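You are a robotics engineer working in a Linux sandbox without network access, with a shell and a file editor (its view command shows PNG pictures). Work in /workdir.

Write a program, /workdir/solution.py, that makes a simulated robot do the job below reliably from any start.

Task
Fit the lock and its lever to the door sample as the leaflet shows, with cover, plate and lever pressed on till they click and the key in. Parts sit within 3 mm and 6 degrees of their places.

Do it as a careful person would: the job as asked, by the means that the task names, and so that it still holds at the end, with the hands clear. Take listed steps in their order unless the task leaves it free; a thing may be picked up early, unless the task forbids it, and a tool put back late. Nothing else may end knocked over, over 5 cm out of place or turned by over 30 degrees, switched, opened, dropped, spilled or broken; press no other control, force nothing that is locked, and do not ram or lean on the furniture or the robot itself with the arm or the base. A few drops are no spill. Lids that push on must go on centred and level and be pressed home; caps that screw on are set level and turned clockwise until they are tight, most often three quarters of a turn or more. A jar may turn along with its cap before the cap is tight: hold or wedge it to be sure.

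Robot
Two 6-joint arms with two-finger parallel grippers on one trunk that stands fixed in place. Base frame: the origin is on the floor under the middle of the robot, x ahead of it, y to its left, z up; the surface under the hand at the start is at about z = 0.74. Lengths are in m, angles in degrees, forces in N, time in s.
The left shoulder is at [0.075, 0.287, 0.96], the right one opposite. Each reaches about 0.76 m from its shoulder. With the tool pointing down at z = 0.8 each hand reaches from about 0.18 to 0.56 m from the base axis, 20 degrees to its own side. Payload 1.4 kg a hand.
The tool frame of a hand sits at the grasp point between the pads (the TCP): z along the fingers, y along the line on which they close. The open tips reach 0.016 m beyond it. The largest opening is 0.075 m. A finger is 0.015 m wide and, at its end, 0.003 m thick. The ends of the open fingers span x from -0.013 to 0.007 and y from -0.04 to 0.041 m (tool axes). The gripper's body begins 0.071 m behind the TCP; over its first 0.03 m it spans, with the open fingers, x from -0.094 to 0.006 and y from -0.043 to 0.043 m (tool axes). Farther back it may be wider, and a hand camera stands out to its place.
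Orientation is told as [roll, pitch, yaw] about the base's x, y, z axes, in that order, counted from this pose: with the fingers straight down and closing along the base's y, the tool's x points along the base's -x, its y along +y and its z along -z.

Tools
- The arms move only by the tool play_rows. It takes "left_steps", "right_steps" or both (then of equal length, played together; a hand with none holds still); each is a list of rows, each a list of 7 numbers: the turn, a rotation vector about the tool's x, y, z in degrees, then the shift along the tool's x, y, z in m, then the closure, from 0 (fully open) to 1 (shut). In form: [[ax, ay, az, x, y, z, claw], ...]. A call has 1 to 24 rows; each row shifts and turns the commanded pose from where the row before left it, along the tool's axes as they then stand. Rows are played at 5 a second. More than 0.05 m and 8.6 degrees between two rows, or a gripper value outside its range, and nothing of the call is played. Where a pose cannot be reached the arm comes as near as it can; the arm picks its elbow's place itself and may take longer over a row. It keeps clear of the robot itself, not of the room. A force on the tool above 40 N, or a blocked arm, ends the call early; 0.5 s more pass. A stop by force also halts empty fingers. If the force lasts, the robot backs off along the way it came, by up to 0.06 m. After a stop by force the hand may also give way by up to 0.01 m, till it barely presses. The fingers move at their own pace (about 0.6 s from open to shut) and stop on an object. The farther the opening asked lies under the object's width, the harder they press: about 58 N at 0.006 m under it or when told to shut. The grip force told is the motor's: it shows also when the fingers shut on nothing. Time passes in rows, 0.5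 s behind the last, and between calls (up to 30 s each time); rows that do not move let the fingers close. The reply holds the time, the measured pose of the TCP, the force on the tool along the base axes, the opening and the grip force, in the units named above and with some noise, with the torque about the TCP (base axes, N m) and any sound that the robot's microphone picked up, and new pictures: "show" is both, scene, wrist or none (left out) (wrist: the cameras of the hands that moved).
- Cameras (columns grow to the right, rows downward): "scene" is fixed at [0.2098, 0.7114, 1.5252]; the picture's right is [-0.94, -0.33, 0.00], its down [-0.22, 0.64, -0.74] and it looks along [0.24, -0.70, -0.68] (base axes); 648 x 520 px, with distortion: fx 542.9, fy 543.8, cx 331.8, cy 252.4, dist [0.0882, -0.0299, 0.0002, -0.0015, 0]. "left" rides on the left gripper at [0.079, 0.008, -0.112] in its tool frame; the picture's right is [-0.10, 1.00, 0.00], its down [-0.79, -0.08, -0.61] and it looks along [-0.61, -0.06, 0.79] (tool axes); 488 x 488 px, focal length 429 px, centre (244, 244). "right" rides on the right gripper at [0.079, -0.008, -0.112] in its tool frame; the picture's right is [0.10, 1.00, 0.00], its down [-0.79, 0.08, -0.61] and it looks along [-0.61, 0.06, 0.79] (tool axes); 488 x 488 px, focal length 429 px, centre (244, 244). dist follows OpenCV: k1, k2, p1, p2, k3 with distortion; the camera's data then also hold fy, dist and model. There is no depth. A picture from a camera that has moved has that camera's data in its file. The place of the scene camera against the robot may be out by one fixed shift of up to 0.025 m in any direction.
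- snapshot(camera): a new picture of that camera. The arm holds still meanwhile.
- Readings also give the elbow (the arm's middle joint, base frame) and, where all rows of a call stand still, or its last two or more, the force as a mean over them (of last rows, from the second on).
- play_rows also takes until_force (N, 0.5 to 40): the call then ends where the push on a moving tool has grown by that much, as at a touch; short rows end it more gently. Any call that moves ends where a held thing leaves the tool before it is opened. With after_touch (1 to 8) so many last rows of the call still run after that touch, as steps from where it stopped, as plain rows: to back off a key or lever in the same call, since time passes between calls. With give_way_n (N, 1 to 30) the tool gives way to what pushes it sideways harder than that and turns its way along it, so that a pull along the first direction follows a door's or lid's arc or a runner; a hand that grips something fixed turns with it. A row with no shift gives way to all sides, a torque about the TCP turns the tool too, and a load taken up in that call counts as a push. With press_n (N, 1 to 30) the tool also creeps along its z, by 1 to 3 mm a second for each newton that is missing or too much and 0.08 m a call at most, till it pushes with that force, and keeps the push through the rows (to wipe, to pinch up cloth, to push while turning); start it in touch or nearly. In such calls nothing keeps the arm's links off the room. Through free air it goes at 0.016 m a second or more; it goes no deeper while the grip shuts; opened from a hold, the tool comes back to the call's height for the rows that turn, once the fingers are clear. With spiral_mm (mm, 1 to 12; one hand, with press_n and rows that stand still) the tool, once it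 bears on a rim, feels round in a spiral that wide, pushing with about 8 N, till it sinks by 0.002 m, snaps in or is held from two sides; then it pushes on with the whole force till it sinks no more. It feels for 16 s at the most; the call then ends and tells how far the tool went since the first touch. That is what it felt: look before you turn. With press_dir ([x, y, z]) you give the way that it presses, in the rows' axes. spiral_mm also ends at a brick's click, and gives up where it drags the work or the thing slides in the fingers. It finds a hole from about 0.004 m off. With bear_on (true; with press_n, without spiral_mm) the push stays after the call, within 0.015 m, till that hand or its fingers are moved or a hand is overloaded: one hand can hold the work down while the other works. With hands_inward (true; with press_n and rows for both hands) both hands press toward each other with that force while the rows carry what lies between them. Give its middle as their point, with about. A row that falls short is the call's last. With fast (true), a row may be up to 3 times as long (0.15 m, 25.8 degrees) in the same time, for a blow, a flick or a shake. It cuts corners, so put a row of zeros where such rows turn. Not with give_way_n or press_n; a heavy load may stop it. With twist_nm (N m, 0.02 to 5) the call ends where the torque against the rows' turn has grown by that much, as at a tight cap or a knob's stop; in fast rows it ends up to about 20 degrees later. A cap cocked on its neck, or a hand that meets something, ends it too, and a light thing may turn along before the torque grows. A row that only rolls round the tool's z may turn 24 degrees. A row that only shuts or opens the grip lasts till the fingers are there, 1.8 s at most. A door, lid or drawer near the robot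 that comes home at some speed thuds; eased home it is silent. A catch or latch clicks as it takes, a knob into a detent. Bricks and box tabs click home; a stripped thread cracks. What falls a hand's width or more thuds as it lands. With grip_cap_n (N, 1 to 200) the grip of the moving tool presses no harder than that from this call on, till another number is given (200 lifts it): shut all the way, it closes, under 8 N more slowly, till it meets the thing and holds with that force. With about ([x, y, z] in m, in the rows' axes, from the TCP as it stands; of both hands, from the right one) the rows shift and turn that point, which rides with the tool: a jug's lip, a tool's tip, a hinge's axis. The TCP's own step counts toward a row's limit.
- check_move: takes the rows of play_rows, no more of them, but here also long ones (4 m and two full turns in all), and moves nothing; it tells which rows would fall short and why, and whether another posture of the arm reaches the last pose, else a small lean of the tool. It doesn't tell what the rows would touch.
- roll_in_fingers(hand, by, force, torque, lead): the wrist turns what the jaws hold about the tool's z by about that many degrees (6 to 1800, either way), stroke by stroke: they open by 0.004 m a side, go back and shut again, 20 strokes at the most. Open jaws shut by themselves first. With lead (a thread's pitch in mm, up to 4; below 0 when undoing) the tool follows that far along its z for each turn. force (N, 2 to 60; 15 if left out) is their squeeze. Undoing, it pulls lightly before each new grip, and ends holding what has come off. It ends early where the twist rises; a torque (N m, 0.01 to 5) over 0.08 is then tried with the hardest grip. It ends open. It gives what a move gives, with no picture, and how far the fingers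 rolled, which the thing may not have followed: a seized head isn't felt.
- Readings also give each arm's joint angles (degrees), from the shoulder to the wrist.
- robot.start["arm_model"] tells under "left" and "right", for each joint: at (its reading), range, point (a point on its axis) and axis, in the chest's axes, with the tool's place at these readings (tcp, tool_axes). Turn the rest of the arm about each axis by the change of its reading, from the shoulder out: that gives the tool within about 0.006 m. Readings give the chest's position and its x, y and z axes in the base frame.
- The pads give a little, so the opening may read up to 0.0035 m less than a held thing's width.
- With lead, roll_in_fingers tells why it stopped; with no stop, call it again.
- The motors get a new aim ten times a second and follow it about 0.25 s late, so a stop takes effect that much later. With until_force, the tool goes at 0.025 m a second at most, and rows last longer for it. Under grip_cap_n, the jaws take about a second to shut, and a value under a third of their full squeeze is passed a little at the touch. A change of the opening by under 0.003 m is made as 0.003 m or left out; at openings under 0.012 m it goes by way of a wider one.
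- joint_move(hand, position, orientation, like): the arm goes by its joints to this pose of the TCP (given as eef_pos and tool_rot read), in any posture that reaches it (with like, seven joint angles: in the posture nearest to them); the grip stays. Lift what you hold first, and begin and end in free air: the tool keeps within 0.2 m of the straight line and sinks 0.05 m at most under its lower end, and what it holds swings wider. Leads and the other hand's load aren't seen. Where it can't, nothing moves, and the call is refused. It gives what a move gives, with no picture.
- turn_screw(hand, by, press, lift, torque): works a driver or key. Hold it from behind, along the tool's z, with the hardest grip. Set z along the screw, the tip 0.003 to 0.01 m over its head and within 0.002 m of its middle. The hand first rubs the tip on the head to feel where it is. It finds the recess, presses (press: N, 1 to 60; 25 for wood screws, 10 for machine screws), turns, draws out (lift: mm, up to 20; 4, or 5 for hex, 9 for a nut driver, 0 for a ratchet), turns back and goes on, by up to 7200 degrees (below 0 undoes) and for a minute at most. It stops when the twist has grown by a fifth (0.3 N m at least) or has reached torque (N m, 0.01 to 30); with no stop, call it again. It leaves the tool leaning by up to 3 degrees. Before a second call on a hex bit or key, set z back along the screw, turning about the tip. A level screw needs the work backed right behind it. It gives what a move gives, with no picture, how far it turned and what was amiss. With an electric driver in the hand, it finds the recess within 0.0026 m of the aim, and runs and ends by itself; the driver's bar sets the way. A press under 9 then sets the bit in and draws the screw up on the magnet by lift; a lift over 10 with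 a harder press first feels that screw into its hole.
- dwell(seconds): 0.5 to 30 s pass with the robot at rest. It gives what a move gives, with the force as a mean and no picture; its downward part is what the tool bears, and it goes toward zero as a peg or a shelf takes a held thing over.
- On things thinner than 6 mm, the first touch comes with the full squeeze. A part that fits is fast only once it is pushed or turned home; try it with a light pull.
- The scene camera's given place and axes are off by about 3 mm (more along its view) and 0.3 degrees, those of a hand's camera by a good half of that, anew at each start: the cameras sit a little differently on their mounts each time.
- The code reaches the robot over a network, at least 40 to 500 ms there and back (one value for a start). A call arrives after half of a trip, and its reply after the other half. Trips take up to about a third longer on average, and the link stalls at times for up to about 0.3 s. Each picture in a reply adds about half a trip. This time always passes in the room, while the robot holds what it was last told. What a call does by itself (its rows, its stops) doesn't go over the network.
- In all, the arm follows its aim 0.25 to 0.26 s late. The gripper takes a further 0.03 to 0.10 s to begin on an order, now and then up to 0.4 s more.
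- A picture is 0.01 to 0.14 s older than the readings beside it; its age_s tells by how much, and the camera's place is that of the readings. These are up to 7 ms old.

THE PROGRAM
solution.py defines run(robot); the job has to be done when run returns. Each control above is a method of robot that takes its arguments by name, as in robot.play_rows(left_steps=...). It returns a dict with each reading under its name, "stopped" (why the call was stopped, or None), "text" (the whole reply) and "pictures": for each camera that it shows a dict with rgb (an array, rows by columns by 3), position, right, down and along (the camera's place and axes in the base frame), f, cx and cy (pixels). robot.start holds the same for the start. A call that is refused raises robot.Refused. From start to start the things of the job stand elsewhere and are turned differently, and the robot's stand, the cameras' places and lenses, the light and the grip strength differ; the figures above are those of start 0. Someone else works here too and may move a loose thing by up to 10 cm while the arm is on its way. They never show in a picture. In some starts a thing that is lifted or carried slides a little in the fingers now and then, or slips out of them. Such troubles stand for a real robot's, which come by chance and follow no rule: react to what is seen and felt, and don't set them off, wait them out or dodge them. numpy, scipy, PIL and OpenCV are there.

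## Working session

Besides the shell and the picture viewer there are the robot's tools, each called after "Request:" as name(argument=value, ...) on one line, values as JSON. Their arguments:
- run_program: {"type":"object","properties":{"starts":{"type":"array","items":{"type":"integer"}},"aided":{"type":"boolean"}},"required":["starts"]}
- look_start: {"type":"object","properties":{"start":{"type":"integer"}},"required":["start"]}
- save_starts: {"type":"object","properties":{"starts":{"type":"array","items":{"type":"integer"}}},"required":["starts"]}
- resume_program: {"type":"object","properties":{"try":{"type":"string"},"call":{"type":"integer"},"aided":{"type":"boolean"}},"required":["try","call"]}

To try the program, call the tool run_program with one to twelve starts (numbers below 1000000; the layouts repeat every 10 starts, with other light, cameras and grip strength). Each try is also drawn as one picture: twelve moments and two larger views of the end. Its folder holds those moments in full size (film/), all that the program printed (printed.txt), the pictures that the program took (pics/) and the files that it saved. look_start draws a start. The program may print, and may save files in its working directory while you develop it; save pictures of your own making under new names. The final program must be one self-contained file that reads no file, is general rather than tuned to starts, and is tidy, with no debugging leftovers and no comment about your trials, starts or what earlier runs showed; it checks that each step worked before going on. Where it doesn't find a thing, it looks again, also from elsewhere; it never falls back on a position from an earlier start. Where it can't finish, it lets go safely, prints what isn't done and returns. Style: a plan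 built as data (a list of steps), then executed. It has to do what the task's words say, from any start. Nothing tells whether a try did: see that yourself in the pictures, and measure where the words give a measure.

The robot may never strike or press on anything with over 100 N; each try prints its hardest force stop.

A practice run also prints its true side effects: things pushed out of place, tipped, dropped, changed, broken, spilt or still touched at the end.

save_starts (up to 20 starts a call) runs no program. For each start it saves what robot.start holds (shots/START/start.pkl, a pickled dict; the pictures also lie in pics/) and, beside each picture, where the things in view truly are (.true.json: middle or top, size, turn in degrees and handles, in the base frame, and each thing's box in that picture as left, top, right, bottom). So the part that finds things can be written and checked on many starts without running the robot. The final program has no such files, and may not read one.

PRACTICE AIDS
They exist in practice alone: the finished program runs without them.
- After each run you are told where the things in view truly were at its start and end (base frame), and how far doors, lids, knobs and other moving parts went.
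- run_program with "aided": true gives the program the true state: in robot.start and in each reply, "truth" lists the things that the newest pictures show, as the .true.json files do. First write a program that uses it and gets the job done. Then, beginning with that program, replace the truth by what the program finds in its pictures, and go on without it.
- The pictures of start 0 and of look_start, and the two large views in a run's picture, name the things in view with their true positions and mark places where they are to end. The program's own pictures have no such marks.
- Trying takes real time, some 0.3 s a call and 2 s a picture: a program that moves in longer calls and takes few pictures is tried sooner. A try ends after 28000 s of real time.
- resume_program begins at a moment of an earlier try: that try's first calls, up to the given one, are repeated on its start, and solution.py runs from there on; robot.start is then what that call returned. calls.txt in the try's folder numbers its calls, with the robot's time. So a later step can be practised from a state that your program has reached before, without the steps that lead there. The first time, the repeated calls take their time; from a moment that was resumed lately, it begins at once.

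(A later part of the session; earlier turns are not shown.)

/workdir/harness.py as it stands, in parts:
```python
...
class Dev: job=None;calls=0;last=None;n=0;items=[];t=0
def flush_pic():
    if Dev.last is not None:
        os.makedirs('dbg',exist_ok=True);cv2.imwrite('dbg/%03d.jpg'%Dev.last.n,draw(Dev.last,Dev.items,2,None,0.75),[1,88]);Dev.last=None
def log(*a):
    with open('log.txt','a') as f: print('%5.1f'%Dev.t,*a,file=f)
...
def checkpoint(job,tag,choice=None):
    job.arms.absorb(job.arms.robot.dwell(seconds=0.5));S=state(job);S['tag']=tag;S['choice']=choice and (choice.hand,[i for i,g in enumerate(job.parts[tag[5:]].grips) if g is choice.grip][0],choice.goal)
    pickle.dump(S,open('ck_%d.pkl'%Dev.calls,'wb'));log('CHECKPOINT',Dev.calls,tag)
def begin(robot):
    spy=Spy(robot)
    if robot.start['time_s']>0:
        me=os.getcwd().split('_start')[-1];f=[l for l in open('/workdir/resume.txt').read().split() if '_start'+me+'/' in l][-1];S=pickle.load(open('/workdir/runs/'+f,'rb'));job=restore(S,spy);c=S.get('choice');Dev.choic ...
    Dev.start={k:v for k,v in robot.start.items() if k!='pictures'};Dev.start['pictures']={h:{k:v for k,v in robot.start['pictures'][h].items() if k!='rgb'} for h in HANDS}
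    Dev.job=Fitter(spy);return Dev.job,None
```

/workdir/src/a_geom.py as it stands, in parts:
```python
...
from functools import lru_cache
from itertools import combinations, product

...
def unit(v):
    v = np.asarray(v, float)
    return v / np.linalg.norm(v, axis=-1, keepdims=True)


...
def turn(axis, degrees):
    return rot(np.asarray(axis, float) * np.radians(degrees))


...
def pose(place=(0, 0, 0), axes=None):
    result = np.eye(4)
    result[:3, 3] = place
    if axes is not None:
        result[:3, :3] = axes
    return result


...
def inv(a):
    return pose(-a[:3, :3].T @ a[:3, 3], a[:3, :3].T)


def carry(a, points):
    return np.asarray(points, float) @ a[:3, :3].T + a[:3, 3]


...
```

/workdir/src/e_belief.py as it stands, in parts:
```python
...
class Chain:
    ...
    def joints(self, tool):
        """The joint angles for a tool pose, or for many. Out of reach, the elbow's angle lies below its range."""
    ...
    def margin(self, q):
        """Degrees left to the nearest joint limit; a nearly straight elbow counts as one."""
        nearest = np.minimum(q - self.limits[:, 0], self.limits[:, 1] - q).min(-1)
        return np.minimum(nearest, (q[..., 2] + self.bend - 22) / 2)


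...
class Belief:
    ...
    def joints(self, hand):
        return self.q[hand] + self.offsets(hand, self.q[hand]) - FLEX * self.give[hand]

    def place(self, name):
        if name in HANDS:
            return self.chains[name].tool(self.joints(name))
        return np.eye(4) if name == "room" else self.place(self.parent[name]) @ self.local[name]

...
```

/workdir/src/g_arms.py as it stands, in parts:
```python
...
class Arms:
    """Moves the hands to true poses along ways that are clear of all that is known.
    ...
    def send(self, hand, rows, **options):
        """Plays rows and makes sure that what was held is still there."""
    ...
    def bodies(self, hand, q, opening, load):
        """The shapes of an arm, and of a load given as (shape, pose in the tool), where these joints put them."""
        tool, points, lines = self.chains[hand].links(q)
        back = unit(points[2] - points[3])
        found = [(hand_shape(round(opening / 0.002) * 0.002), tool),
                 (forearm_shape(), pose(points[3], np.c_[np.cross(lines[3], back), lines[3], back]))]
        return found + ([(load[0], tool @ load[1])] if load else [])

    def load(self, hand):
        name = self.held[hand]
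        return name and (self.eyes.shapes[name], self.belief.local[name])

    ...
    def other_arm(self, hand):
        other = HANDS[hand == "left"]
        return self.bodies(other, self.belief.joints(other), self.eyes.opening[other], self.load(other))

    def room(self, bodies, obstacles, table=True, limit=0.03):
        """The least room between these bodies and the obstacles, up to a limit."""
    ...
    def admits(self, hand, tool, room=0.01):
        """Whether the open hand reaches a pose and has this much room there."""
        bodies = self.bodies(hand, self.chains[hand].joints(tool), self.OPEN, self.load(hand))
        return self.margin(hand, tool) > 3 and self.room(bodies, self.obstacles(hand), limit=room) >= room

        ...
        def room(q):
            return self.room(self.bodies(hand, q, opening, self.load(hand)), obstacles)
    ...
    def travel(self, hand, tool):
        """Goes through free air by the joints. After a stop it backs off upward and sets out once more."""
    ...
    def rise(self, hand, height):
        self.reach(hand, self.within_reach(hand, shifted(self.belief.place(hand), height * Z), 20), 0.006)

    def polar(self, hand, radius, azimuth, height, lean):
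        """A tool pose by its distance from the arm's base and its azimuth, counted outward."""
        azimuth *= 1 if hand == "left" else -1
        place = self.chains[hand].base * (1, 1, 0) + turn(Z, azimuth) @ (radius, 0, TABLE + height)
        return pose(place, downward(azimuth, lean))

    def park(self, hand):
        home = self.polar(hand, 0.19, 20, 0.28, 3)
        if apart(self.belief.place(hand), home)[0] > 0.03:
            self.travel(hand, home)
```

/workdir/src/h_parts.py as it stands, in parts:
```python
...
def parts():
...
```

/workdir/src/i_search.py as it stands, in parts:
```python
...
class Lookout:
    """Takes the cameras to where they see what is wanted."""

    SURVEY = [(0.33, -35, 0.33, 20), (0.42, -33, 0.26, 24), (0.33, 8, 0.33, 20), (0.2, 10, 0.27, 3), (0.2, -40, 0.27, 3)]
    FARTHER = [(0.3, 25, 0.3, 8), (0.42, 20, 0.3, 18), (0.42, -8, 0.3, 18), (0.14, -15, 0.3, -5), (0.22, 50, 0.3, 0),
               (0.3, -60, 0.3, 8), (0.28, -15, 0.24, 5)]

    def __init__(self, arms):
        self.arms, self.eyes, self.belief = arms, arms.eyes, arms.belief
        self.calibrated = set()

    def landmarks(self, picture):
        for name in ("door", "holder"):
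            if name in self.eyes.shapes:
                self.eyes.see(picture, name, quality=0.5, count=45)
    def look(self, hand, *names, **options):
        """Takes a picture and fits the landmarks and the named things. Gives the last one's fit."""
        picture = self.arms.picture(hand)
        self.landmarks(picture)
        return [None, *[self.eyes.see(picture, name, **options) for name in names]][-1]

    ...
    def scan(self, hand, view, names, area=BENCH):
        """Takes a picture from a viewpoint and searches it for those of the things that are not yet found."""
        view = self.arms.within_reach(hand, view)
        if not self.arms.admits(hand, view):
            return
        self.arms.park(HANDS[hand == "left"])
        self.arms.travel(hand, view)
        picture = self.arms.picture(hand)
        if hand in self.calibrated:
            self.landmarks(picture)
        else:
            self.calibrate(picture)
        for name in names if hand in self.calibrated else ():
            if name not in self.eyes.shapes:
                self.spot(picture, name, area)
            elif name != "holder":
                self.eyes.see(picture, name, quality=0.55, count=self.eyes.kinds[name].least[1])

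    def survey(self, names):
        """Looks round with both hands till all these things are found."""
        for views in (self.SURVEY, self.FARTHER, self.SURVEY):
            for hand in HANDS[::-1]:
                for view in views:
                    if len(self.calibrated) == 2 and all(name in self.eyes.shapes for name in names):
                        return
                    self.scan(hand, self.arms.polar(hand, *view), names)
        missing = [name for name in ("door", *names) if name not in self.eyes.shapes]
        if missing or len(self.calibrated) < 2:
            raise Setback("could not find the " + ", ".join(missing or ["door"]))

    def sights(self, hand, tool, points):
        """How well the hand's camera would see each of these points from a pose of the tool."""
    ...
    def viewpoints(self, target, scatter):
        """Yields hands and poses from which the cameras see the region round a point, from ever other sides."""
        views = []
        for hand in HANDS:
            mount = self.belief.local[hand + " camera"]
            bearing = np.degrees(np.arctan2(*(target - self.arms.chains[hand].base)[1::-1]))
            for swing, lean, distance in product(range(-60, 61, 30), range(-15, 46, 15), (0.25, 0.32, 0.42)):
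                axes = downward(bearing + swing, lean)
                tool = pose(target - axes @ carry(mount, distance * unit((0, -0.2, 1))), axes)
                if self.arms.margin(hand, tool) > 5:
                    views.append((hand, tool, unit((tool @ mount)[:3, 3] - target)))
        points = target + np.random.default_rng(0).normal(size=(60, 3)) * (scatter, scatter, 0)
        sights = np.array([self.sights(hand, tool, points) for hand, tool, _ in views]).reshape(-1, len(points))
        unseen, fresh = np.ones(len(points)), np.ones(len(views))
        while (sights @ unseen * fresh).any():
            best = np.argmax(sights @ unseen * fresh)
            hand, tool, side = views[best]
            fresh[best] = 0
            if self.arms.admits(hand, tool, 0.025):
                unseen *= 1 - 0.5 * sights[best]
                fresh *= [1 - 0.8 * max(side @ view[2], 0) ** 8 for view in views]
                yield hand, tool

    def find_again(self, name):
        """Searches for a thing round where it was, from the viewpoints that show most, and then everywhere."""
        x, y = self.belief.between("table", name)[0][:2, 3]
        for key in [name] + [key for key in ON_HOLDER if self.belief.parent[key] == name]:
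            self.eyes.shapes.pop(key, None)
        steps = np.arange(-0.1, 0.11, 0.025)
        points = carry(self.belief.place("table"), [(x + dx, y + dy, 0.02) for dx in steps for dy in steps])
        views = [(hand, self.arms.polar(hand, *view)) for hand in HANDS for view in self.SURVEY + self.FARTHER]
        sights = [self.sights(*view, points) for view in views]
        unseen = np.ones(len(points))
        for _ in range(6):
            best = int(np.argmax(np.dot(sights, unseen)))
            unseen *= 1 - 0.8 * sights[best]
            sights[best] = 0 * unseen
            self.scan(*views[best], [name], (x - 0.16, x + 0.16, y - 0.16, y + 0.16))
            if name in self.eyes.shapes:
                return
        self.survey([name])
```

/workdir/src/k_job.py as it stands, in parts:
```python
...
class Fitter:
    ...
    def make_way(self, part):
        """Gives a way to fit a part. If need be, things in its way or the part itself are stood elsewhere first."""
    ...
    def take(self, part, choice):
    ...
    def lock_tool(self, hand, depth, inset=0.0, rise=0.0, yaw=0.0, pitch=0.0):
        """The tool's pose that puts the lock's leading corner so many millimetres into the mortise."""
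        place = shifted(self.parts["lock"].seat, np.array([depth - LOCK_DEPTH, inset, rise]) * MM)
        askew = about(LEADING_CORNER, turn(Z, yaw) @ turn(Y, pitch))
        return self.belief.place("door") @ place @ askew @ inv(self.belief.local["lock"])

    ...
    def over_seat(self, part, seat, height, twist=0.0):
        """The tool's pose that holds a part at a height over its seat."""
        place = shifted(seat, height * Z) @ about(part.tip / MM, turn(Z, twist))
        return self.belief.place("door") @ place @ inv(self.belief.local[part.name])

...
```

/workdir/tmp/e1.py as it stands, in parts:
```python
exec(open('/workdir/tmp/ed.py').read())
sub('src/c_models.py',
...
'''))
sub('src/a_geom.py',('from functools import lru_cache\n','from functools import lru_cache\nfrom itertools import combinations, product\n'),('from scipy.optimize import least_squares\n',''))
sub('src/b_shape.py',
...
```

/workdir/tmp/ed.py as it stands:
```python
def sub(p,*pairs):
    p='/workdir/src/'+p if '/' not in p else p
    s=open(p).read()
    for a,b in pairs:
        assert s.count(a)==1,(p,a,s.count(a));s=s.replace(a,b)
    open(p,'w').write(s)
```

View /workdir/tmp/m.png

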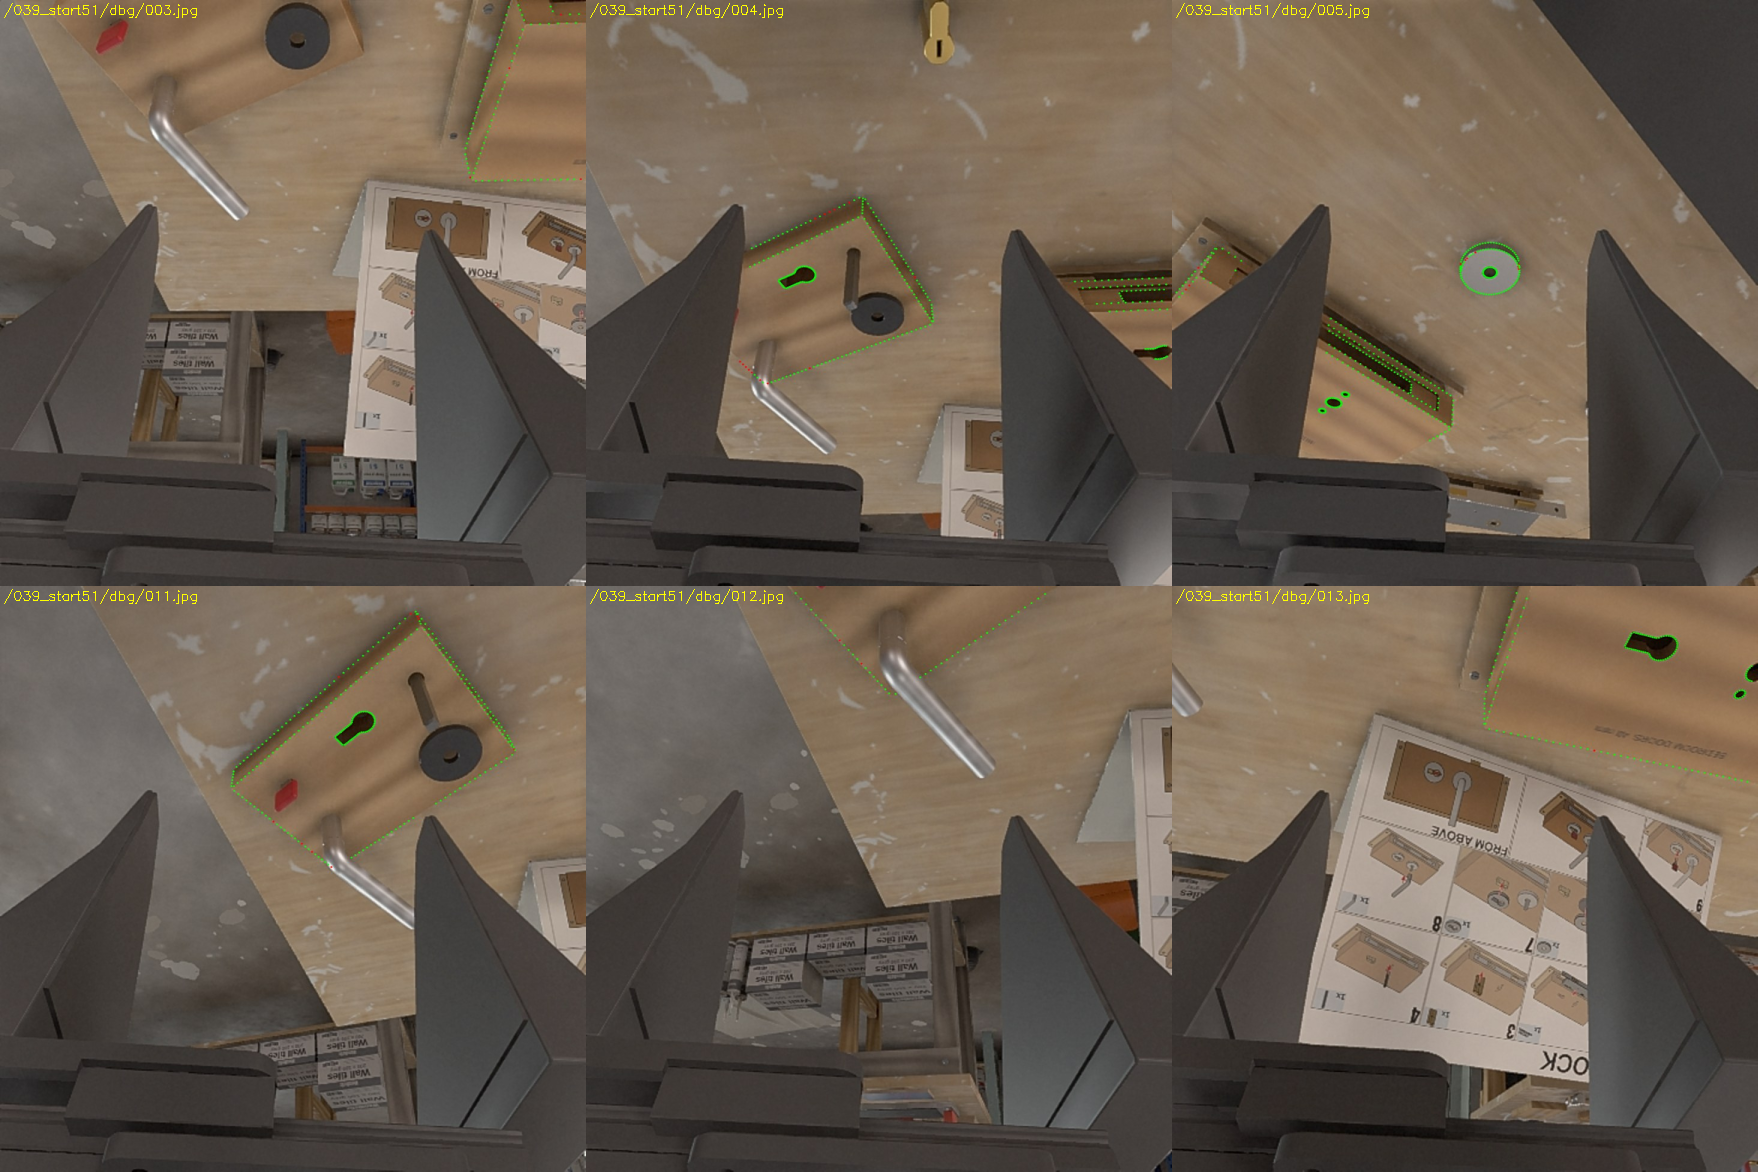

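```bash
cd /workdir && cat > tmp/e.py <<'E'
exec(open('/workdir/tmp/ed.py').read())
sub('src/i_search.py',('''                if self.arms.margin(hand, tool) > 5:
''','''                if self.arms.margin(hand, tool) > 5 and tool[2, 3] > TABLE + 0.125:
'''),('unseen, fresh = np.ones(len(points)), np.ones(len(views))','unseen, fresh = np.ones(len(points)), np.array([side[2] for _, _, side in views])'),
('''    FARTHER = [(0.3, 25, 0.3, 8), (0.42, 20, 0.3, 18), (0.42, -8, 0.3, 18), (0.14, -15, 0.3, -5), (0.22, 50, 0.3, 0),
               (0.3, -60, 0.3, 8), (0.28, -15, 0.24, 5)]
''','''    SPOTS = np.array(list(product(np.arange(0.23, 0.72, 0.08), np.arange(-0.52, 0.53, 0.08), [TABLE + 0.02])))
'''),
('''        self.calibrated = set()
''','''        self.calibrated = set()
        self.seen = np.zeros(len(self.SPOTS))
'''),
('''        for name in names if hand in self.calibrated else ():
''','''        self.seen += self.sights(hand, view, self.SPOTS)
        for name in names if hand in self.calibrated else ():
'''),
('''        for views in (self.SURVEY, self.FARTHER, self.SURVEY):
            for hand in HANDS[::-1]:
                for view in views:
                    if len(self.calibrated) == 2 and all(name in self.eyes.shapes for name in names):
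                        return
                    self.scan(hand, self.arms.polar(hand, *view), names)
''','''        for hand, view in self.round_views():
            self.scan(hand, view, names)
            if len(self.calibrated) == 2 and all(name in self.eyes.shapes for name in names):
                return
'''),
('''    def survey(self, names):''','''    def round_views(self):
        """Yields views of the whole bench: fixed ones, then such of the spots seen least, and all that once more."""
        for attempt in range(2):
            yield from ((hand, self.arms.polar(hand, *view)) for hand in HANDS[::-1] for view in self.SURVEY)
            for _ in range(14):
                least = np.argmin(self.seen + 0.5 * np.linalg.norm(self.SPOTS[:, :2] - (0.4, 0), axis=1))
                self.seen[least] += 0.3
                yield from islice(self.viewpoints(self.SPOTS[least], 0.06), attempt, attempt + 1)

    def survey(self, names):'''),
('self.SURVEY + self.FARTHER','self.SURVEY'))
sub('src/a_geom.py',('combinations, product','combinations, islice, product'))
E
python tmp/e.py
cat > tmp/drop.py <<'E'
# dev hook: lets go of a held part at a given row of its next travel
Dev.drop={}
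_follow=Arms.follow
def follow(A,hand,path,*a,**k):
    name=A.held[hand]
    if name in Dev.drop and len(path)>8 and sys._getframe(1).f_code.co_name=='travel':
        row=min(Dev.drop.pop(name),len(path)-3);send=A.robot.play_rows;aims=[]
        class R:
            def __getattr__(s,k): return getattr(robot,k)
            def play_rows(s,**kw):
                rows=[list(r) for r in kw[hand+'_steps']]
                for r in rows[row-1:]: r[6]=max(0,1-(A.width[hand]+.03)/.075)
                r=send(**{hand+'_steps':rows});r['stopped']='the thing left the tool';log('DROP',name,row);return r
        robot=A.robot;A.robot=R()
        try: return _follow(A,hand,path[:row+1],*a,**k)
        finally: A.robot=robot
    return _follow(A,hand,path,*a,**k)
Arms.follow=follow
E
cat > solution.py <<'E'
exec(open('/workdir/dev.py').read());exec(open('/workdir/harness.py').read());exec(open('/workdir/tmp/drop.py').read())
JOBS={60:'cover key cylinder',61:'plate lever cylinder',62:'rose cylinder lock',63:'spindle cover lock',64:'lever plate lock',65:'key cylinder lock',66:'spindle cylinder plate',67:'rose cover lock'}
SHOW={60:'cover key cylinder',61:'plate lever',62:'rose',63:'spindle'}
def show(job,part,hand):
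    A=job.arms;B=job.belief;other=HANDS[hand=='left'];r=np.random.default_rng(0);mount=B.local[other+' camera'];local=B.local[part.name]
    low=job.eyes.shapes[part.name].low[2]*Z;best=None
    for _ in range(4000):
        P=pose((r.uniform(.32,.42),r.uniform(-.08,.08),.97),Rotation.random(random_state=r).as_matrix());tool=P@pose(-low)@inv(local)
        m=A.margin(hand,tool)
        if m>8 and P[1,2]*(1 if hand=='left' else -1)>.8 and A.admits(hand,tool,.03) and (best is None or m>best[0]): best=m,tool
    A.travel(hand,best[1]);P=B.place(part.name)@pose(low);found=[]
    for _ in range(20000):
        d=unit(r.normal(size=3))
        if d@P[:3,2]>-.45: continue
        z=-d;x=unit(np.cross(z,r.normal(size=3)));tool=pose(P[:3,3]+d*.19,np.c_[x,np.cross(z,x),z]@turn(X,-10))@inv(mount)
        if A.margin(other,tool)>6: found.append((d,tool))
    chosen=[]
    while len(chosen)<3 and found:
        d,tool=found.pop(int(np.argmin([max([d@c for c,_ in chosen]+[d@P[:3,2]]) for d,_ in found])))
        if A.admits(other,tool,.02) and A.room(A.bodies(other,A.chains[other].joints(tool),.075,None),A.other_arm(other))>.02: chosen.append((d,tool))
    for d,tool in chosen:
        try: A.travel(other,tool);job.lookout.look(other);log('under',part.name,Dev.n)
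        except Setback as e: log(e)
    A.park(other)
def run(robot):
  job,tag=begin(robot);A=job.arms;B=job.belief;me=int(os.getcwd().split('_start')[-1])
  job.survey("holder","lock","cylinder","plate","cover")
  for name in JOBS[me].split():
    try:
      part=job.parts[name];c=job.make_way(part);job.take(part,c);hand=c.hand;start=B.place(hand)
      if name in SHOW.get(me,''): show(job,part,hand);A.travel(hand,start)
      Dev.drop[name]=5+me%4
      try: A.travel(hand,job.lock_tool(hand,-12,5,25,3,3) if name=='lock' else job.over_seat(part,c.goal@part.entry,part.standoff+.012))
      except Missing: pass
      P=B.place(name);shape=job.eyes.shapes.pop(name);mid=carry(P,part.middle);log('SLIP',name,(mid*1000).round(),'low',(carry(P,shape.cloud)[:,2].min()*1000).round()-740)
      A.claw[hand]=0;A.rise(hand,.03);checkpoint(job,'slip '+name)
      for h,tool in islice(job.lookout.viewpoints(np.r_[mid[:2],.76],.05),4):
        A.park(HANDS[h=='left']);A.travel(h,tool);job.lookout.look(h);log('view',name,Dev.n)
    except Setback as e:
      log('SETBACK',e)
      if any(A.held.values()): break
  flush_pic()
E
```

```text
(no output)
```

Request:
run_program(starts=[60,61,62,63,64,65,66,67])

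```text
start 60: the program ran to its end; ended at 470 s after 174 calls; force stops 0; side effects: none; picture: runs/040_start60/film.png
truly, at the start (base frame, m): mortise lock middle [0.563, 0.301, 0.771], turned -96.0 degrees; lock cylinder middle [0.272, -0.304, 0.774], turned 177.0 degrees; square spindle middle [0.561, -0.26, 0.791], turned -92.0 degrees; handle rose middle [0.631, -0.277, 0.769], turned -92.0 degrees; door key middle [0.558, -0.395, 0.772], turned -92.0 degrees; rose cover middle [0.426, 0.176, 0.745], turned -34.0 degrees; keyhole plate middle [0.38, 0.015, 0.744], turned 170.0 degrees; door lever middle [0.674, -0.398, 0.798], turned -92.0 degrees; drain grate middle [0.431, 0.485, 0.76], turned -90.0 degrees; grate rest middle [0.431, 0.485, 0.749], turned -90.0 degrees; drain frame middle [0.435, 0.615, 0.76], turned -90.0 degrees; dip tube middle [0.535, 0.482, 0.761], turned -90.0 degrees; trap cup middle [0.542, 0.565, 0.772], turned -90.0 degrees; lock rest middle [0.573, 0.3, 0.752], turned -96.0 degrees; hair sieve middle [0.542, 0.647, 0.746], turned -90.0 degrees
truly, at the end (base frame, m): mortise lock middle [0.563, 0.301, 0.771], turned -96.0 degrees; lock cylinder middle [0.247, -0.195, 0.747], turned 29.0 degrees; square spindle middle [0.561, -0.26, 0.791], turned -92.0 degrees; handle rose middle [0.631, -0.277, 0.769], turned -92.0 degrees; door key middle [0.504, -0.397, 0.757], turned -86.0 degrees; rose cover middle [0.415, 0.18, 0.745], turned -35.0 degrees; keyhole plate middle [0.38, 0.015, 0.744], turned 170.0 degrees; door lever middle [0.674, -0.398, 0.798], turned -92.0 degrees; fittings holder middle [0.599, -0.336, 0.768], turned -92.0 degrees

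start 61: the program ran to its end; ended at 237 s after 94 calls; force stops 0; side effects: none; picture: runs/040_start61/film.png
truly, at the start (base frame, m): mortise lock middle [0.623, 0.282, 0.771], turned -62.0 degrees; lock cylinder middle [0.251, -0.301, 0.774], turned -180.0 degrees; handle rose middle [0.5, -0.352, 0.769], turned -65.0 degrees; door key middle [0.487, -0.49, 0.772], turned -65.0 degrees; rose cover middle [0.338, -0.005, 0.745], turned 15.0 degrees; keyhole plate middle [0.376, 0.243, 0.744], turned 157.0 degrees; door lever middle [0.593, -0.441, 0.798], turned -65.0 degrees; fittings holder middle [0.498, -0.419, 0.768], turned -65.0 degrees; lock rest middle [0.631, 0.286, 0.752], turned -62.0 degrees
truly, at the end (base frame, m): mortise lock middle [0.623, 0.282, 0.771], turned -62.0 degrees; lock cylinder middle [0.258, -0.207, 0.747], turned -162.0 degrees; square spindle middle [0.43, -0.367, 0.791], turned -65.0 degrees; handle rose middle [0.5, -0.352, 0.769], turned -65.0 degrees; door key middle [0.487, -0.49, 0.772], turned -65.0 degrees; rose cover middle [0.338, -0.005, 0.745], turned 15.0 degrees; keyhole plate middle [0.392, 0.149, 0.744], turned 149.0 degrees; door lever middle [0.589, -0.387, 0.766], turned -17.0 degrees; fittings holder middle [0.498, -0.419, 0.768], turned -65.0 degrees

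start 62: the program ran to its end; ended at 390 s after 165 calls; force stops 0; side effects: none; picture: runs/040_start62/film.png
truly, at the start (base frame, m): mortise lock middle [0.456, 0.195, 0.771], turned -84.0 degrees; lock cylinder middle [0.672, -0.51, 0.774], turned 144.0 degrees; square spindle middle [0.379, -0.382, 0.791], turned -72.0 degrees; handle rose middle [0.45, -0.374, 0.769], turned -72.0 degrees; door key middle [0.421, -0.51, 0.772], turned -72.0 degrees; rose cover middle [0.571, 0.201, 0.745], turned -119.0 degrees; keyhole plate middle [0.354, -0.073, 0.744], turned 92.0 degrees; door lever middle [0.532, -0.473, 0.798], turned -72.0 degrees; lock rest middle [0.466, 0.196, 0.752], turned -84.0 degrees; fittings holder middle [0.44, -0.44, 0.768], turned -72.0 degrees
truly, at the end (base frame, m): mortise lock middle [0.473, 0.119, 0.773], turned -82.0 degrees; lock cylinder middle [0.683, -0.565, 0.747], turned -125.0 degrees; square spindle middle [0.379, -0.382, 0.791], turned -72.0 degrees; door key middle [0.421, -0.51, 0.772], turned -72.0 degrees; rose cover middle [0.571, 0.201, 0.745], turned -119.0 degrees; keyhole plate middle [0.354, -0.073, 0.744], turned 92.0 degrees; door lever middle [0.532, -0.473, 0.798], turned -72.0 degrees; lock rest middle [0.466, 0.196, 0.752], turned -84.0 degrees; drain grate middle [0.431, 0.435, 0.76], turned -90.0 degrees; door lock leaflet middle [0.784, -0.05, 0.873], turned -94.0 degrees; grate rest middle [0.431, 0.435, 0.749], turned -90.0 degrees; drain frame middle [0.435, 0.565, 0.76], turned -90.0 degrees; dip tube middle [0.535, 0.432, 0.761], turned -90.0 degrees; trap cup middle [0.542, 0.515, 0.772], turned -90.0 degrees; fittings holder middle [0.44, -0.44, 0.768],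 turned -72.0 degrees

start 63: the program ran to its end; ended at 308 s after 125 calls; force stops 0; side effects: none; picture: runs/040_start63/film.png
truly, at the start (base frame, m): mortise lock middle [0.61, 0.215, 0.771], turned -94.0 degrees; lock cylinder middle [0.596, -0.238, 0.774], turned -128.0 degrees; square spindle middle [0.437, -0.283, 0.791], turned -88.0 degrees; handle rose middle [0.507, -0.295, 0.769], turned -88.0 degrees; door key middle [0.441, -0.418, 0.772], turned -88.0 degrees; rose cover middle [0.458, 0.278, 0.745], turned 146.0 degrees; keyhole plate middle [0.344, -0.101, 0.744], turned -118.0 degrees; door lever middle [0.558, -0.414, 0.798], turned -88.0 degrees; fittings holder middle [0.479, -0.356, 0.768], turned -88.0 degrees; lock rest middle [0.62, 0.215, 0.752], turned -94.0 degrees
truly, at the end (base frame, m): mortise lock middle [0.563, 0.201, 0.762], turned -61.0 degrees; lock cylinder middle [0.597, -0.239, 0.774], turned -131.0 degrees; square spindle middle [0.548, -0.235, 0.744], turned 18.0 degrees; handle rose middle [0.507, -0.295, 0.769], turned -88.0 degrees; door key middle [0.441, -0.418, 0.772], turned -88.0 degrees; rose cover middle [0.486, 0.188, 0.745], turned 153.0 degrees; keyhole plate middle [0.344, -0.101, 0.744], turned -118.0 degrees; door lever middle [0.558, -0.414, 0.798], turned -88.0 degrees; lock rest middle [0.638, 0.218, 0.752], turned -92.0 degrees; drain grate middle [0.431, 0.485, 0.76], turned -90.0 degrees; dip tube middle [0.535, 0.482, 0.761], turned -90.0 degrees; grate rest middle [0.431, 0.485, 0.749], turned -90.0 degrees; fittings holder middle [0.479, -0.356, 0.768], turned -88.0 degrees; trap cup middle [0.542, 0.565, 0.772], turned -90.0 degrees; drain frame middle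 [0.435, 0.615, 0.76], turned -90.0 degrees

start 64: the program ran to its end; ended at 245 s after 99 calls; force stops 0; side effects: none; picture: runs/040_start64/film.png
truly, at the start (base frame, m): mortise lock middle [0.532, 0.235, 0.771], turned -80.0 degrees; lock cylinder middle [0.661, -0.349, 0.774], turned -145.0 degrees; square spindle middle [0.398, -0.302, 0.791], turned -100.0 degrees; handle rose middle [0.464, -0.329, 0.769], turned -100.0 degrees; door key middle [0.375, -0.436, 0.772], turned -100.0 degrees; rose cover middle [0.4, 0.372, 0.745], turned -54.0 degrees; keyhole plate middle [0.396, 0.229, 0.744], turned -138.0 degrees; door lever middle [0.49, -0.455, 0.798], turned -100.0 degrees; fittings holder middle [0.425, -0.383, 0.768], turned -100.0 degrees; lock rest middle [0.542, 0.236, 0.752], turned -80.0 degrees
truly, at the end (base frame, m): mortise lock middle [0.552, 0.208, 0.773], turned -79.0 degrees; square spindle middle [0.398, -0.302, 0.791], turned -100.0 degrees; handle rose middle [0.464, -0.329, 0.769], turned -100.0 degrees; rose cover middle [0.4, 0.372, 0.745], turned -54.0 degrees; keyhole plate middle [0.396, 0.226, 0.744], turned -134.0 degrees; lock rest middle [0.544, 0.237, 0.752], turned -81.0 degrees; drain grate middle [0.481, 0.485, 0.76], turned -90.0 degrees; door lock leaflet middle [0.9, 0.04, 0.873], turned -88.0 degrees; grate rest middle [0.481, 0.485, 0.749], turned -90.0 degrees; drain frame middle [0.485, 0.615, 0.76], turned -90.0 degrees; dip tube middle [0.585, 0.482, 0.761], turned -90.0 degrees; fittings holder middle [0.425, -0.383, 0.768], turned -100.0 degrees

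start 65: the program ran to its end; ended at 244 s after 106 calls; force stops 0; side effects: none; picture: runs/040_start65/film.png
truly, at the start (base frame, m): mortise lock middle [0.653, 0.222, 0.771], turned -105.0 degrees; lock cylinder middle [0.393, -0.405, 0.774], turned 8.0 degrees; square spindle middle [0.496, -0.378, 0.791], turned -69.0 degrees; handle rose middle [0.567, -0.366, 0.769], turned -69.0 degrees; door key middle [0.545, -0.504, 0.772], turned -69.0 degrees; rose cover middle [0.465, 0.17, 0.745], turned -71.0 degrees; keyhole plate middle [0.365, 0.09, 0.744], turned -72.0 degrees; door lever middle [0.654, -0.461, 0.798], turned -69.0 degrees; fittings holder middle [0.561, -0.433, 0.768], turned -69.0 degrees
truly, at the end (base frame, m): mortise lock middle [0.733, 0.226, 0.761], turned -101.0 degrees; lock cylinder middle [0.387, -0.391, 0.774], turned 3.0 degrees; square spindle middle [0.496, -0.378, 0.791], turned -69.0 degrees; rose cover middle [0.465, 0.17, 0.745], turned -71.0 degrees; door lever middle [0.654, -0.461, 0.798], turned -69.0 degrees; lock rest middle [0.664, 0.219, 0.752], turned -105.0 degrees; drain grate middle [0.431, 0.485, 0.76], turned -90.0 degrees; grate rest middle [0.431, 0.485, 0.749], turned -90.0 degrees; door lock leaflet middle [0.852, -0.008, 0.873], turned -91.0 degrees; dip tube middle [0.535, 0.482, 0.761], turned -90.0 degrees; trap cup middle [0.542, 0.565, 0.772], turned -90.0 degrees

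start 66: the program ran to its end; ended at 290 s after 108 calls; force stops 0; side effects: none; picture: runs/040_start66/film.png
truly, at the start (base frame, m): mortise lock middle [0.589, 0.288, 0.771], turned -108.0 degrees; lock cylinder middle [0.559, -0.255, 0.774], turned 136.0 degrees; square spindle middle [0.29, -0.372, 0.791], turned -62.0 degrees; handle rose middle [0.359, -0.352, 0.769], turned -62.0 degrees; door key middle [0.354, -0.491, 0.772], turned -62.0 degrees; rose cover middle [0.39, 0.169, 0.745], turned -144.0 degrees; keyhole plate middle [0.293, -0.012, 0.744], turned -53.0 degrees; door lever middle [0.457, -0.436, 0.798], turned -62.0 degrees; fittings holder middle [0.361, -0.419, 0.768], turned -62.0 degrees
truly, at the end (base frame, m): mortise lock middle [0.589, 0.288, 0.771], turned -108.0 degrees; lock cylinder middle [0.584, -0.261, 0.747], turned 47.0 degrees; square spindle middle [0.419, -0.281, 0.744], turned -66.0 degrees; handle rose middle [0.359, -0.352, 0.769], turned -62.0 degrees; door key middle [0.354, -0.491, 0.772], turned -62.0 degrees; rose cover middle [0.39, 0.169, 0.745], turned -144.0 degrees; keyhole plate middle [0.401, -0.032, 0.744], turned -69.0 degrees; door lever middle [0.457, -0.436, 0.798], turned -62.0 degrees; fittings holder middle [0.361, -0.419, 0.768], turned -62.0 degrees; dip tube middle [0.535, 0.482, 0.761], turned -90.0 degrees; drain frame middle [0.435, 0.615, 0.76], turned -90.0 degrees

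start 67: the program ran to its end; ended at 273 s after 104 calls; force stops 0; side effects: none; picture: runs/040_start67/film.png
truly, at the start (base frame, m): mortise lock middle [0.597, 0.229, 0.771], turned -115.0 degrees; lock cylinder middle [0.347, -0.343, 0.774], turned -41.0 degrees; square spindle middle [0.46, -0.303, 0.791], turned -93.0 degrees; handle rose middle [0.529, -0.322, 0.769], turned -93.0 degrees; door key middle [0.453, -0.438, 0.772], turned -93.0 degrees; rose cover middle [0.411, -0.081, 0.745], turned 86.0 degrees; keyhole plate middle [0.449, 0.173, 0.744], turned -23.0 degrees; door lever middle [0.57, -0.444, 0.798], turned -93.0 degrees; fittings holder middle [0.496, -0.38, 0.768], turned -93.0 degrees; lock rest middle [0.605, 0.225, 0.752], turned -115.0 degrees; drain grate middle [0.431, 0.435, 0.76], turned -90.0 degrees
truly, at the end (base frame, m): mortise lock middle [0.632, 0.252, 0.749], turned -110.0 degrees; lock cylinder middle [0.347, -0.343, 0.774], turned -41.0 degrees; square spindle middle [0.46, -0.303, 0.791], turned -93.0 degrees; handle rose middle [0.526, -0.21, 0.816], turned -92.0 degrees; door key middle [0.453, -0.438, 0.772], turned -93.0 degrees; rose cover middle [0.439, -0.062, 0.745], turned 88.0 degrees; keyhole plate middle [0.447, 0.173, 0.744], turned -23.0 degrees; door lever middle [0.57, -0.444, 0.798], turned -93.0 degrees; lock rest middle [0.501, 0.236, 0.752], turned -81.0 degrees; dip tube middle [0.535, 0.432, 0.761], turned -90.0 degrees; drain grate middle [0.431, 0.435, 0.76], turned -90.0 degrees; grate rest middle [0.431, 0.435, 0.749], turned -90.0 degrees; fittings holder middle [0.496, -0.38, 0.768], turned -93.0 degrees
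```

```bash
cd /workdir; for d in runs/040*; do echo -n "${d: -2}: "; grep -E "SLIP|SETBACK|under|view|left the|in hand" $d/log.txt | awk '{$1="";printf "%s;",$0}' | sed 's/view [a-z]* //g; s/in hand[^;]*;//g' | cut -c1-420; echo; done; grep -h "in hand" runs/040*/log.txt | awk '{if ($0 ~ /-[3-9]\.|-1[0-9]/) print}' | head -12
cat > tmp/t.py <<'E'
import pickle,glob,cv2,numpy as np
ims=[]
for d in sorted(glob.glob('runs/040*')):
    for l in open(d+'/log.txt'):
        w=l.split()
        if w[1]=='under':
            im=pickle.load(open(d+'/raw/%03d.pkl'%int(w[3]),'rb'))[1]['rgb'][50:290,124:364,::-1];im=cv2.resize(((im/255)**.7*255).astype('u1'),None,fx=1.3,fy=1.3,interpolation=cv2.INTER_CUBIC);cv2.putText(im,d[-2:]+' '+w[3],(3,14),0,.5,(0,255,255));ims.append(im)
while len(ims)%6: ims.append(0*ims[0])
cv2.imwrite('tmp/m.png',np.vstack([np.hstack(ims[i:i+6]) for i in range(0,len(ims),6)]))
E
python tmp/t.py
```

```text
60:   under cover 24; under cover 25; under cover 26; SLIP cover [444. 139. 848.] low 98.0; 27; 28; 29; 30;  under key 35; under key 36; under key 37; SLIP key [ 533. -361. 919.] low 123.0; 38; 39; 40; 41;  under cylinder 46; under cylinder 47; under cylinder 48; SLIP cylinder [ 299. -282. 830.] low 58.0; 49; 50; 51; 52;

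61:  SETBACK the plate has moved;  under lever 13; under lever 14; under lever 15; SLIP lever [ 609. -345. 898.] low 116.0; 16; 17; 18; 19;  SLIP cylinder [ 318. -270. 841.] low 69.0; 24; 25; 26; 27;

62:   under rose 30; under rose 31; under rose 32; SLIP rose [ 517. -213. 877.] low 118.0; 33; 34; 35; 36;  SLIP cylinder [ 682. -483. 904.] low 132.0; 41; 42; 43; 44;  SLIP lock [487. 64. 873.] low 121.0; 48; 49; 50; 51;

63:   under spindle 11; under spindle 12; under spindle 13; SLIP spindle [507. -82. 904.] low 119.0; 14; 15; 16; 17;  SLIP cover [518. 116. 864.] low 114.0; 22; 23; 24; 25;  SLIP lock [572. 149. 876.] low 119.0; 30; 31; 32; 33;

64:  CALL 35 play_rows {} F [0.8, -0.1, -0.1] stopped in row 14 (right hand): the held thing left the tool; the commanded pose is now the measured one; SETBACK the lever slipped out of the fingers;  SLIP plate [384. 214. 858.] low 109.0; 17; 18; 19; 20;  SLIP lock [547. 157. 877.] low 121.0; 24; 25; 26; 27;

65:   SLIP key [ 558. -394. 886.] low 91.0; 14; 15; 16; 17;  SLIP cylinder [ 401. -363. 849.] low 77.0; 22; 23; 24; 25;  SLIP lock [678. 224. 958.] low 205.0; 29; 30; 31; 32;

66:   SLIP spindle [ 399. -290. 895.] low 111.0; 14; 15; 16; 17;  SLIP cylinder [ 544. -251. 879.] low 107.0; 22; 23; 24; 25;  SLIP plate [465. -57. 845.] low 92.0; 30; 31; 32; 33;

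67:   SLIP rose [ 519. -121. 909.] low 151.0; 11; 12; 13; 14;  SLIP cover [497. -76. 932.] low 183.0; 19; 20; 21; 22;  SLIP lock [ 600. 238. 1014.] low 254.0; 27; 28; 29; 30;

344.6 in hand [ 0.9 -1.2 -0.6 -6.8  0.7 -1.5]
267.8 in hand [ 0.4 -0.6 -2.  -3.7  0.1 -0.3]
200.9 in hand [-0.4 -0.7 -1.  -4.6 -0.1 -0.7]
204.3 in hand [ 0.4 -0.8 -1.9 -4.2  0.3 -0.4]
225.4 in hand [-0.2 -0.7 -0.5 -4.7  0.5 -0. ]
```

View /workdir/tmp/m.png

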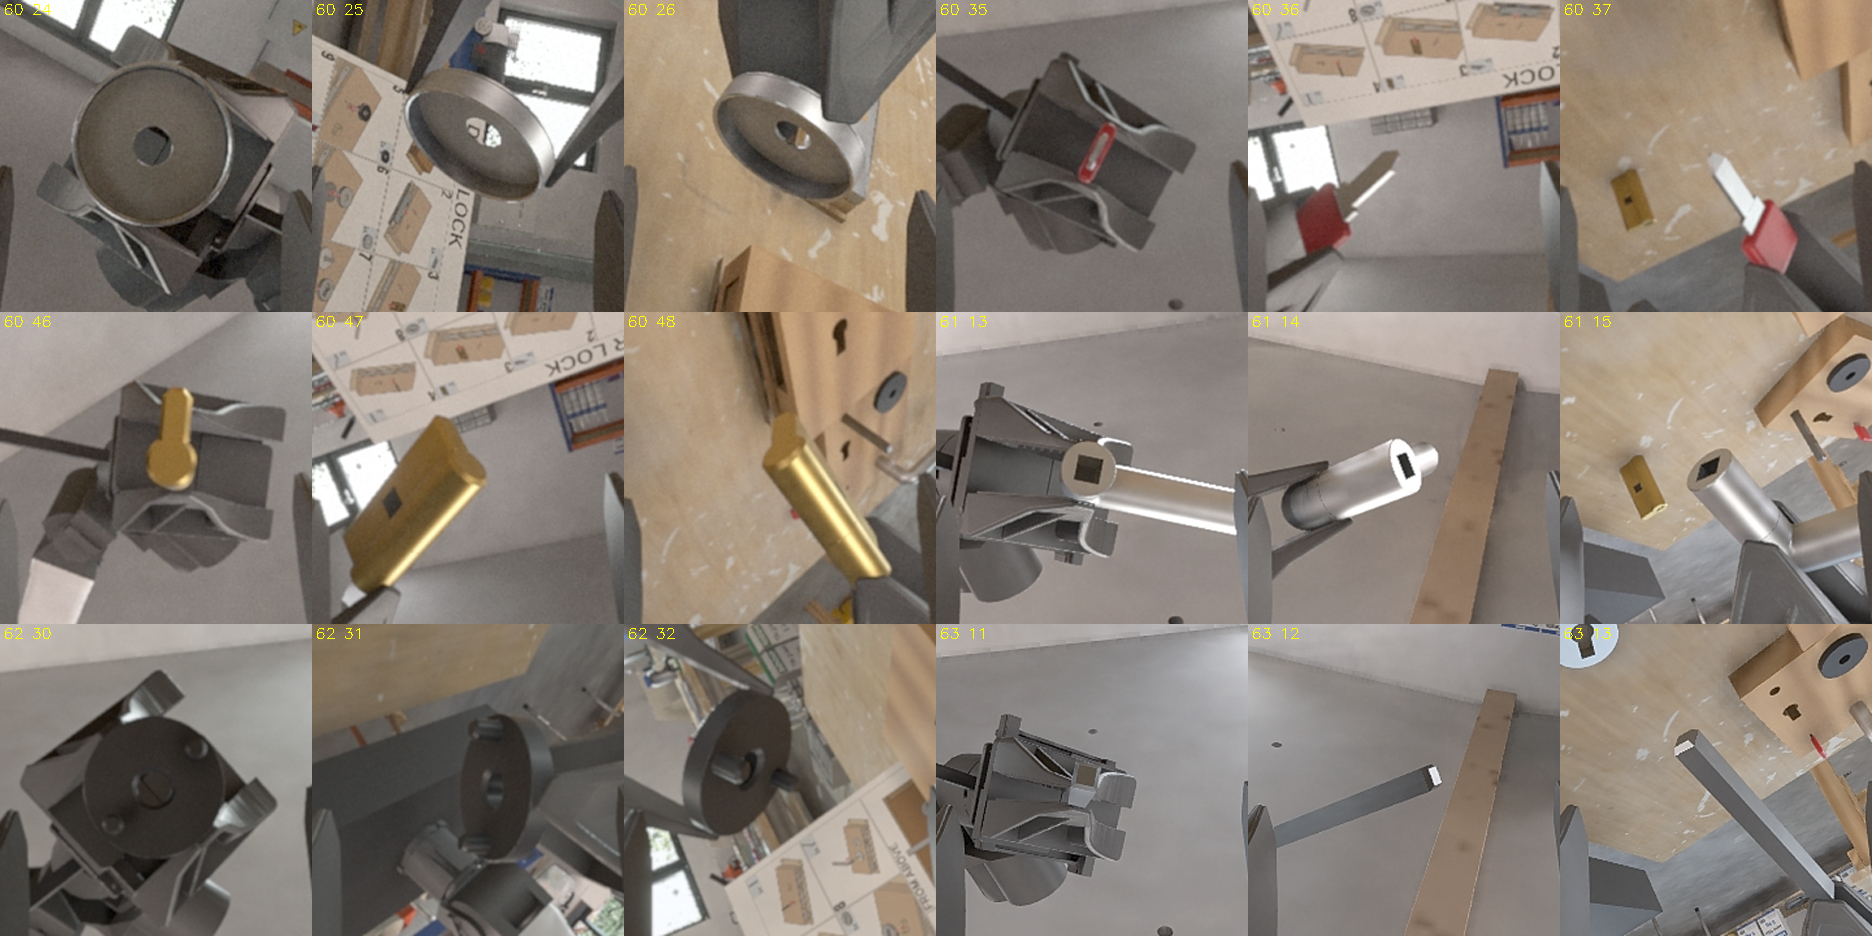

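```bash
cd /workdir && cat > tmp/t.py <<'E'
import pickle,glob,cv2,numpy as np
ims=[]
for d in sorted(glob.glob('runs/040*')):
    last=None
    for l in open(d+'/log.txt'):
        w=l.split()
        if w[1]=='view' and w[2]!=last:
            last=w[2]
            im=pickle.load(open(d+'/raw/%03d.pkl'%int(w[3]),'rb'))[1]['rgb'][:380,:,::-1];im=cv2.resize(((im/255)**.8*255).astype('u1'),None,fx=.8,fy=.8,interpolation=cv2.INTER_AREA);cv2.putText(im,d[-2:]+' '+w[2]+' '+w[3],(3,14),0,.5,(0,255,255));ims.append(im)
while len(ims)%5: ims.append(0*ims[0])
cv2.imwrite('tmp/m.png',np.vstack([np.hstack(ims[i:i+5]) for i in range(0,len(ims),5)]))
E
python tmp/t.py; grep -B8 -A2 "left the tool" runs/040_start64/log.txt | cut -c1-130
```

```text
 87.2   settle [-1.2  1.6  0.7] [-0.5 -0.  -0.2]
 87.2   pic 12 r holder 0.85/46 s2 [-0.4  0.4 -0.3 -0.   0.1  0.3]
 87.2   pic 12 r lever 0.80/172 s5 [-0.5  0.3  1.1  0.1 -0.1  0.1]
 87.2   settle [-0.4  0.5  1.4] [-0.3  0.  -0.2]
 89.3   settle [1.3 0.5 0.2] [-0.3  0.3  0.1]
 90.5   settle [ 1.8 -0.5  0.2] [0.1 0.3 0.2]
 91.7   settle [-0.4 -0.7  0.7] [ 0.2 -0.3  0.1]
 93.3 closed 18.2 19.0
 97.2 CALL 35 play_rows {} F [0.8, -0.1, -0.1] stopped in row 14 (right hand): the held thing left the tool; the commanded pose is
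 97.2 SETBACK the lever slipped out of the fingers
 97.2 TAKE plate right 15.650127928065212 [ 2.   7.4 -6.4] 0.054
```

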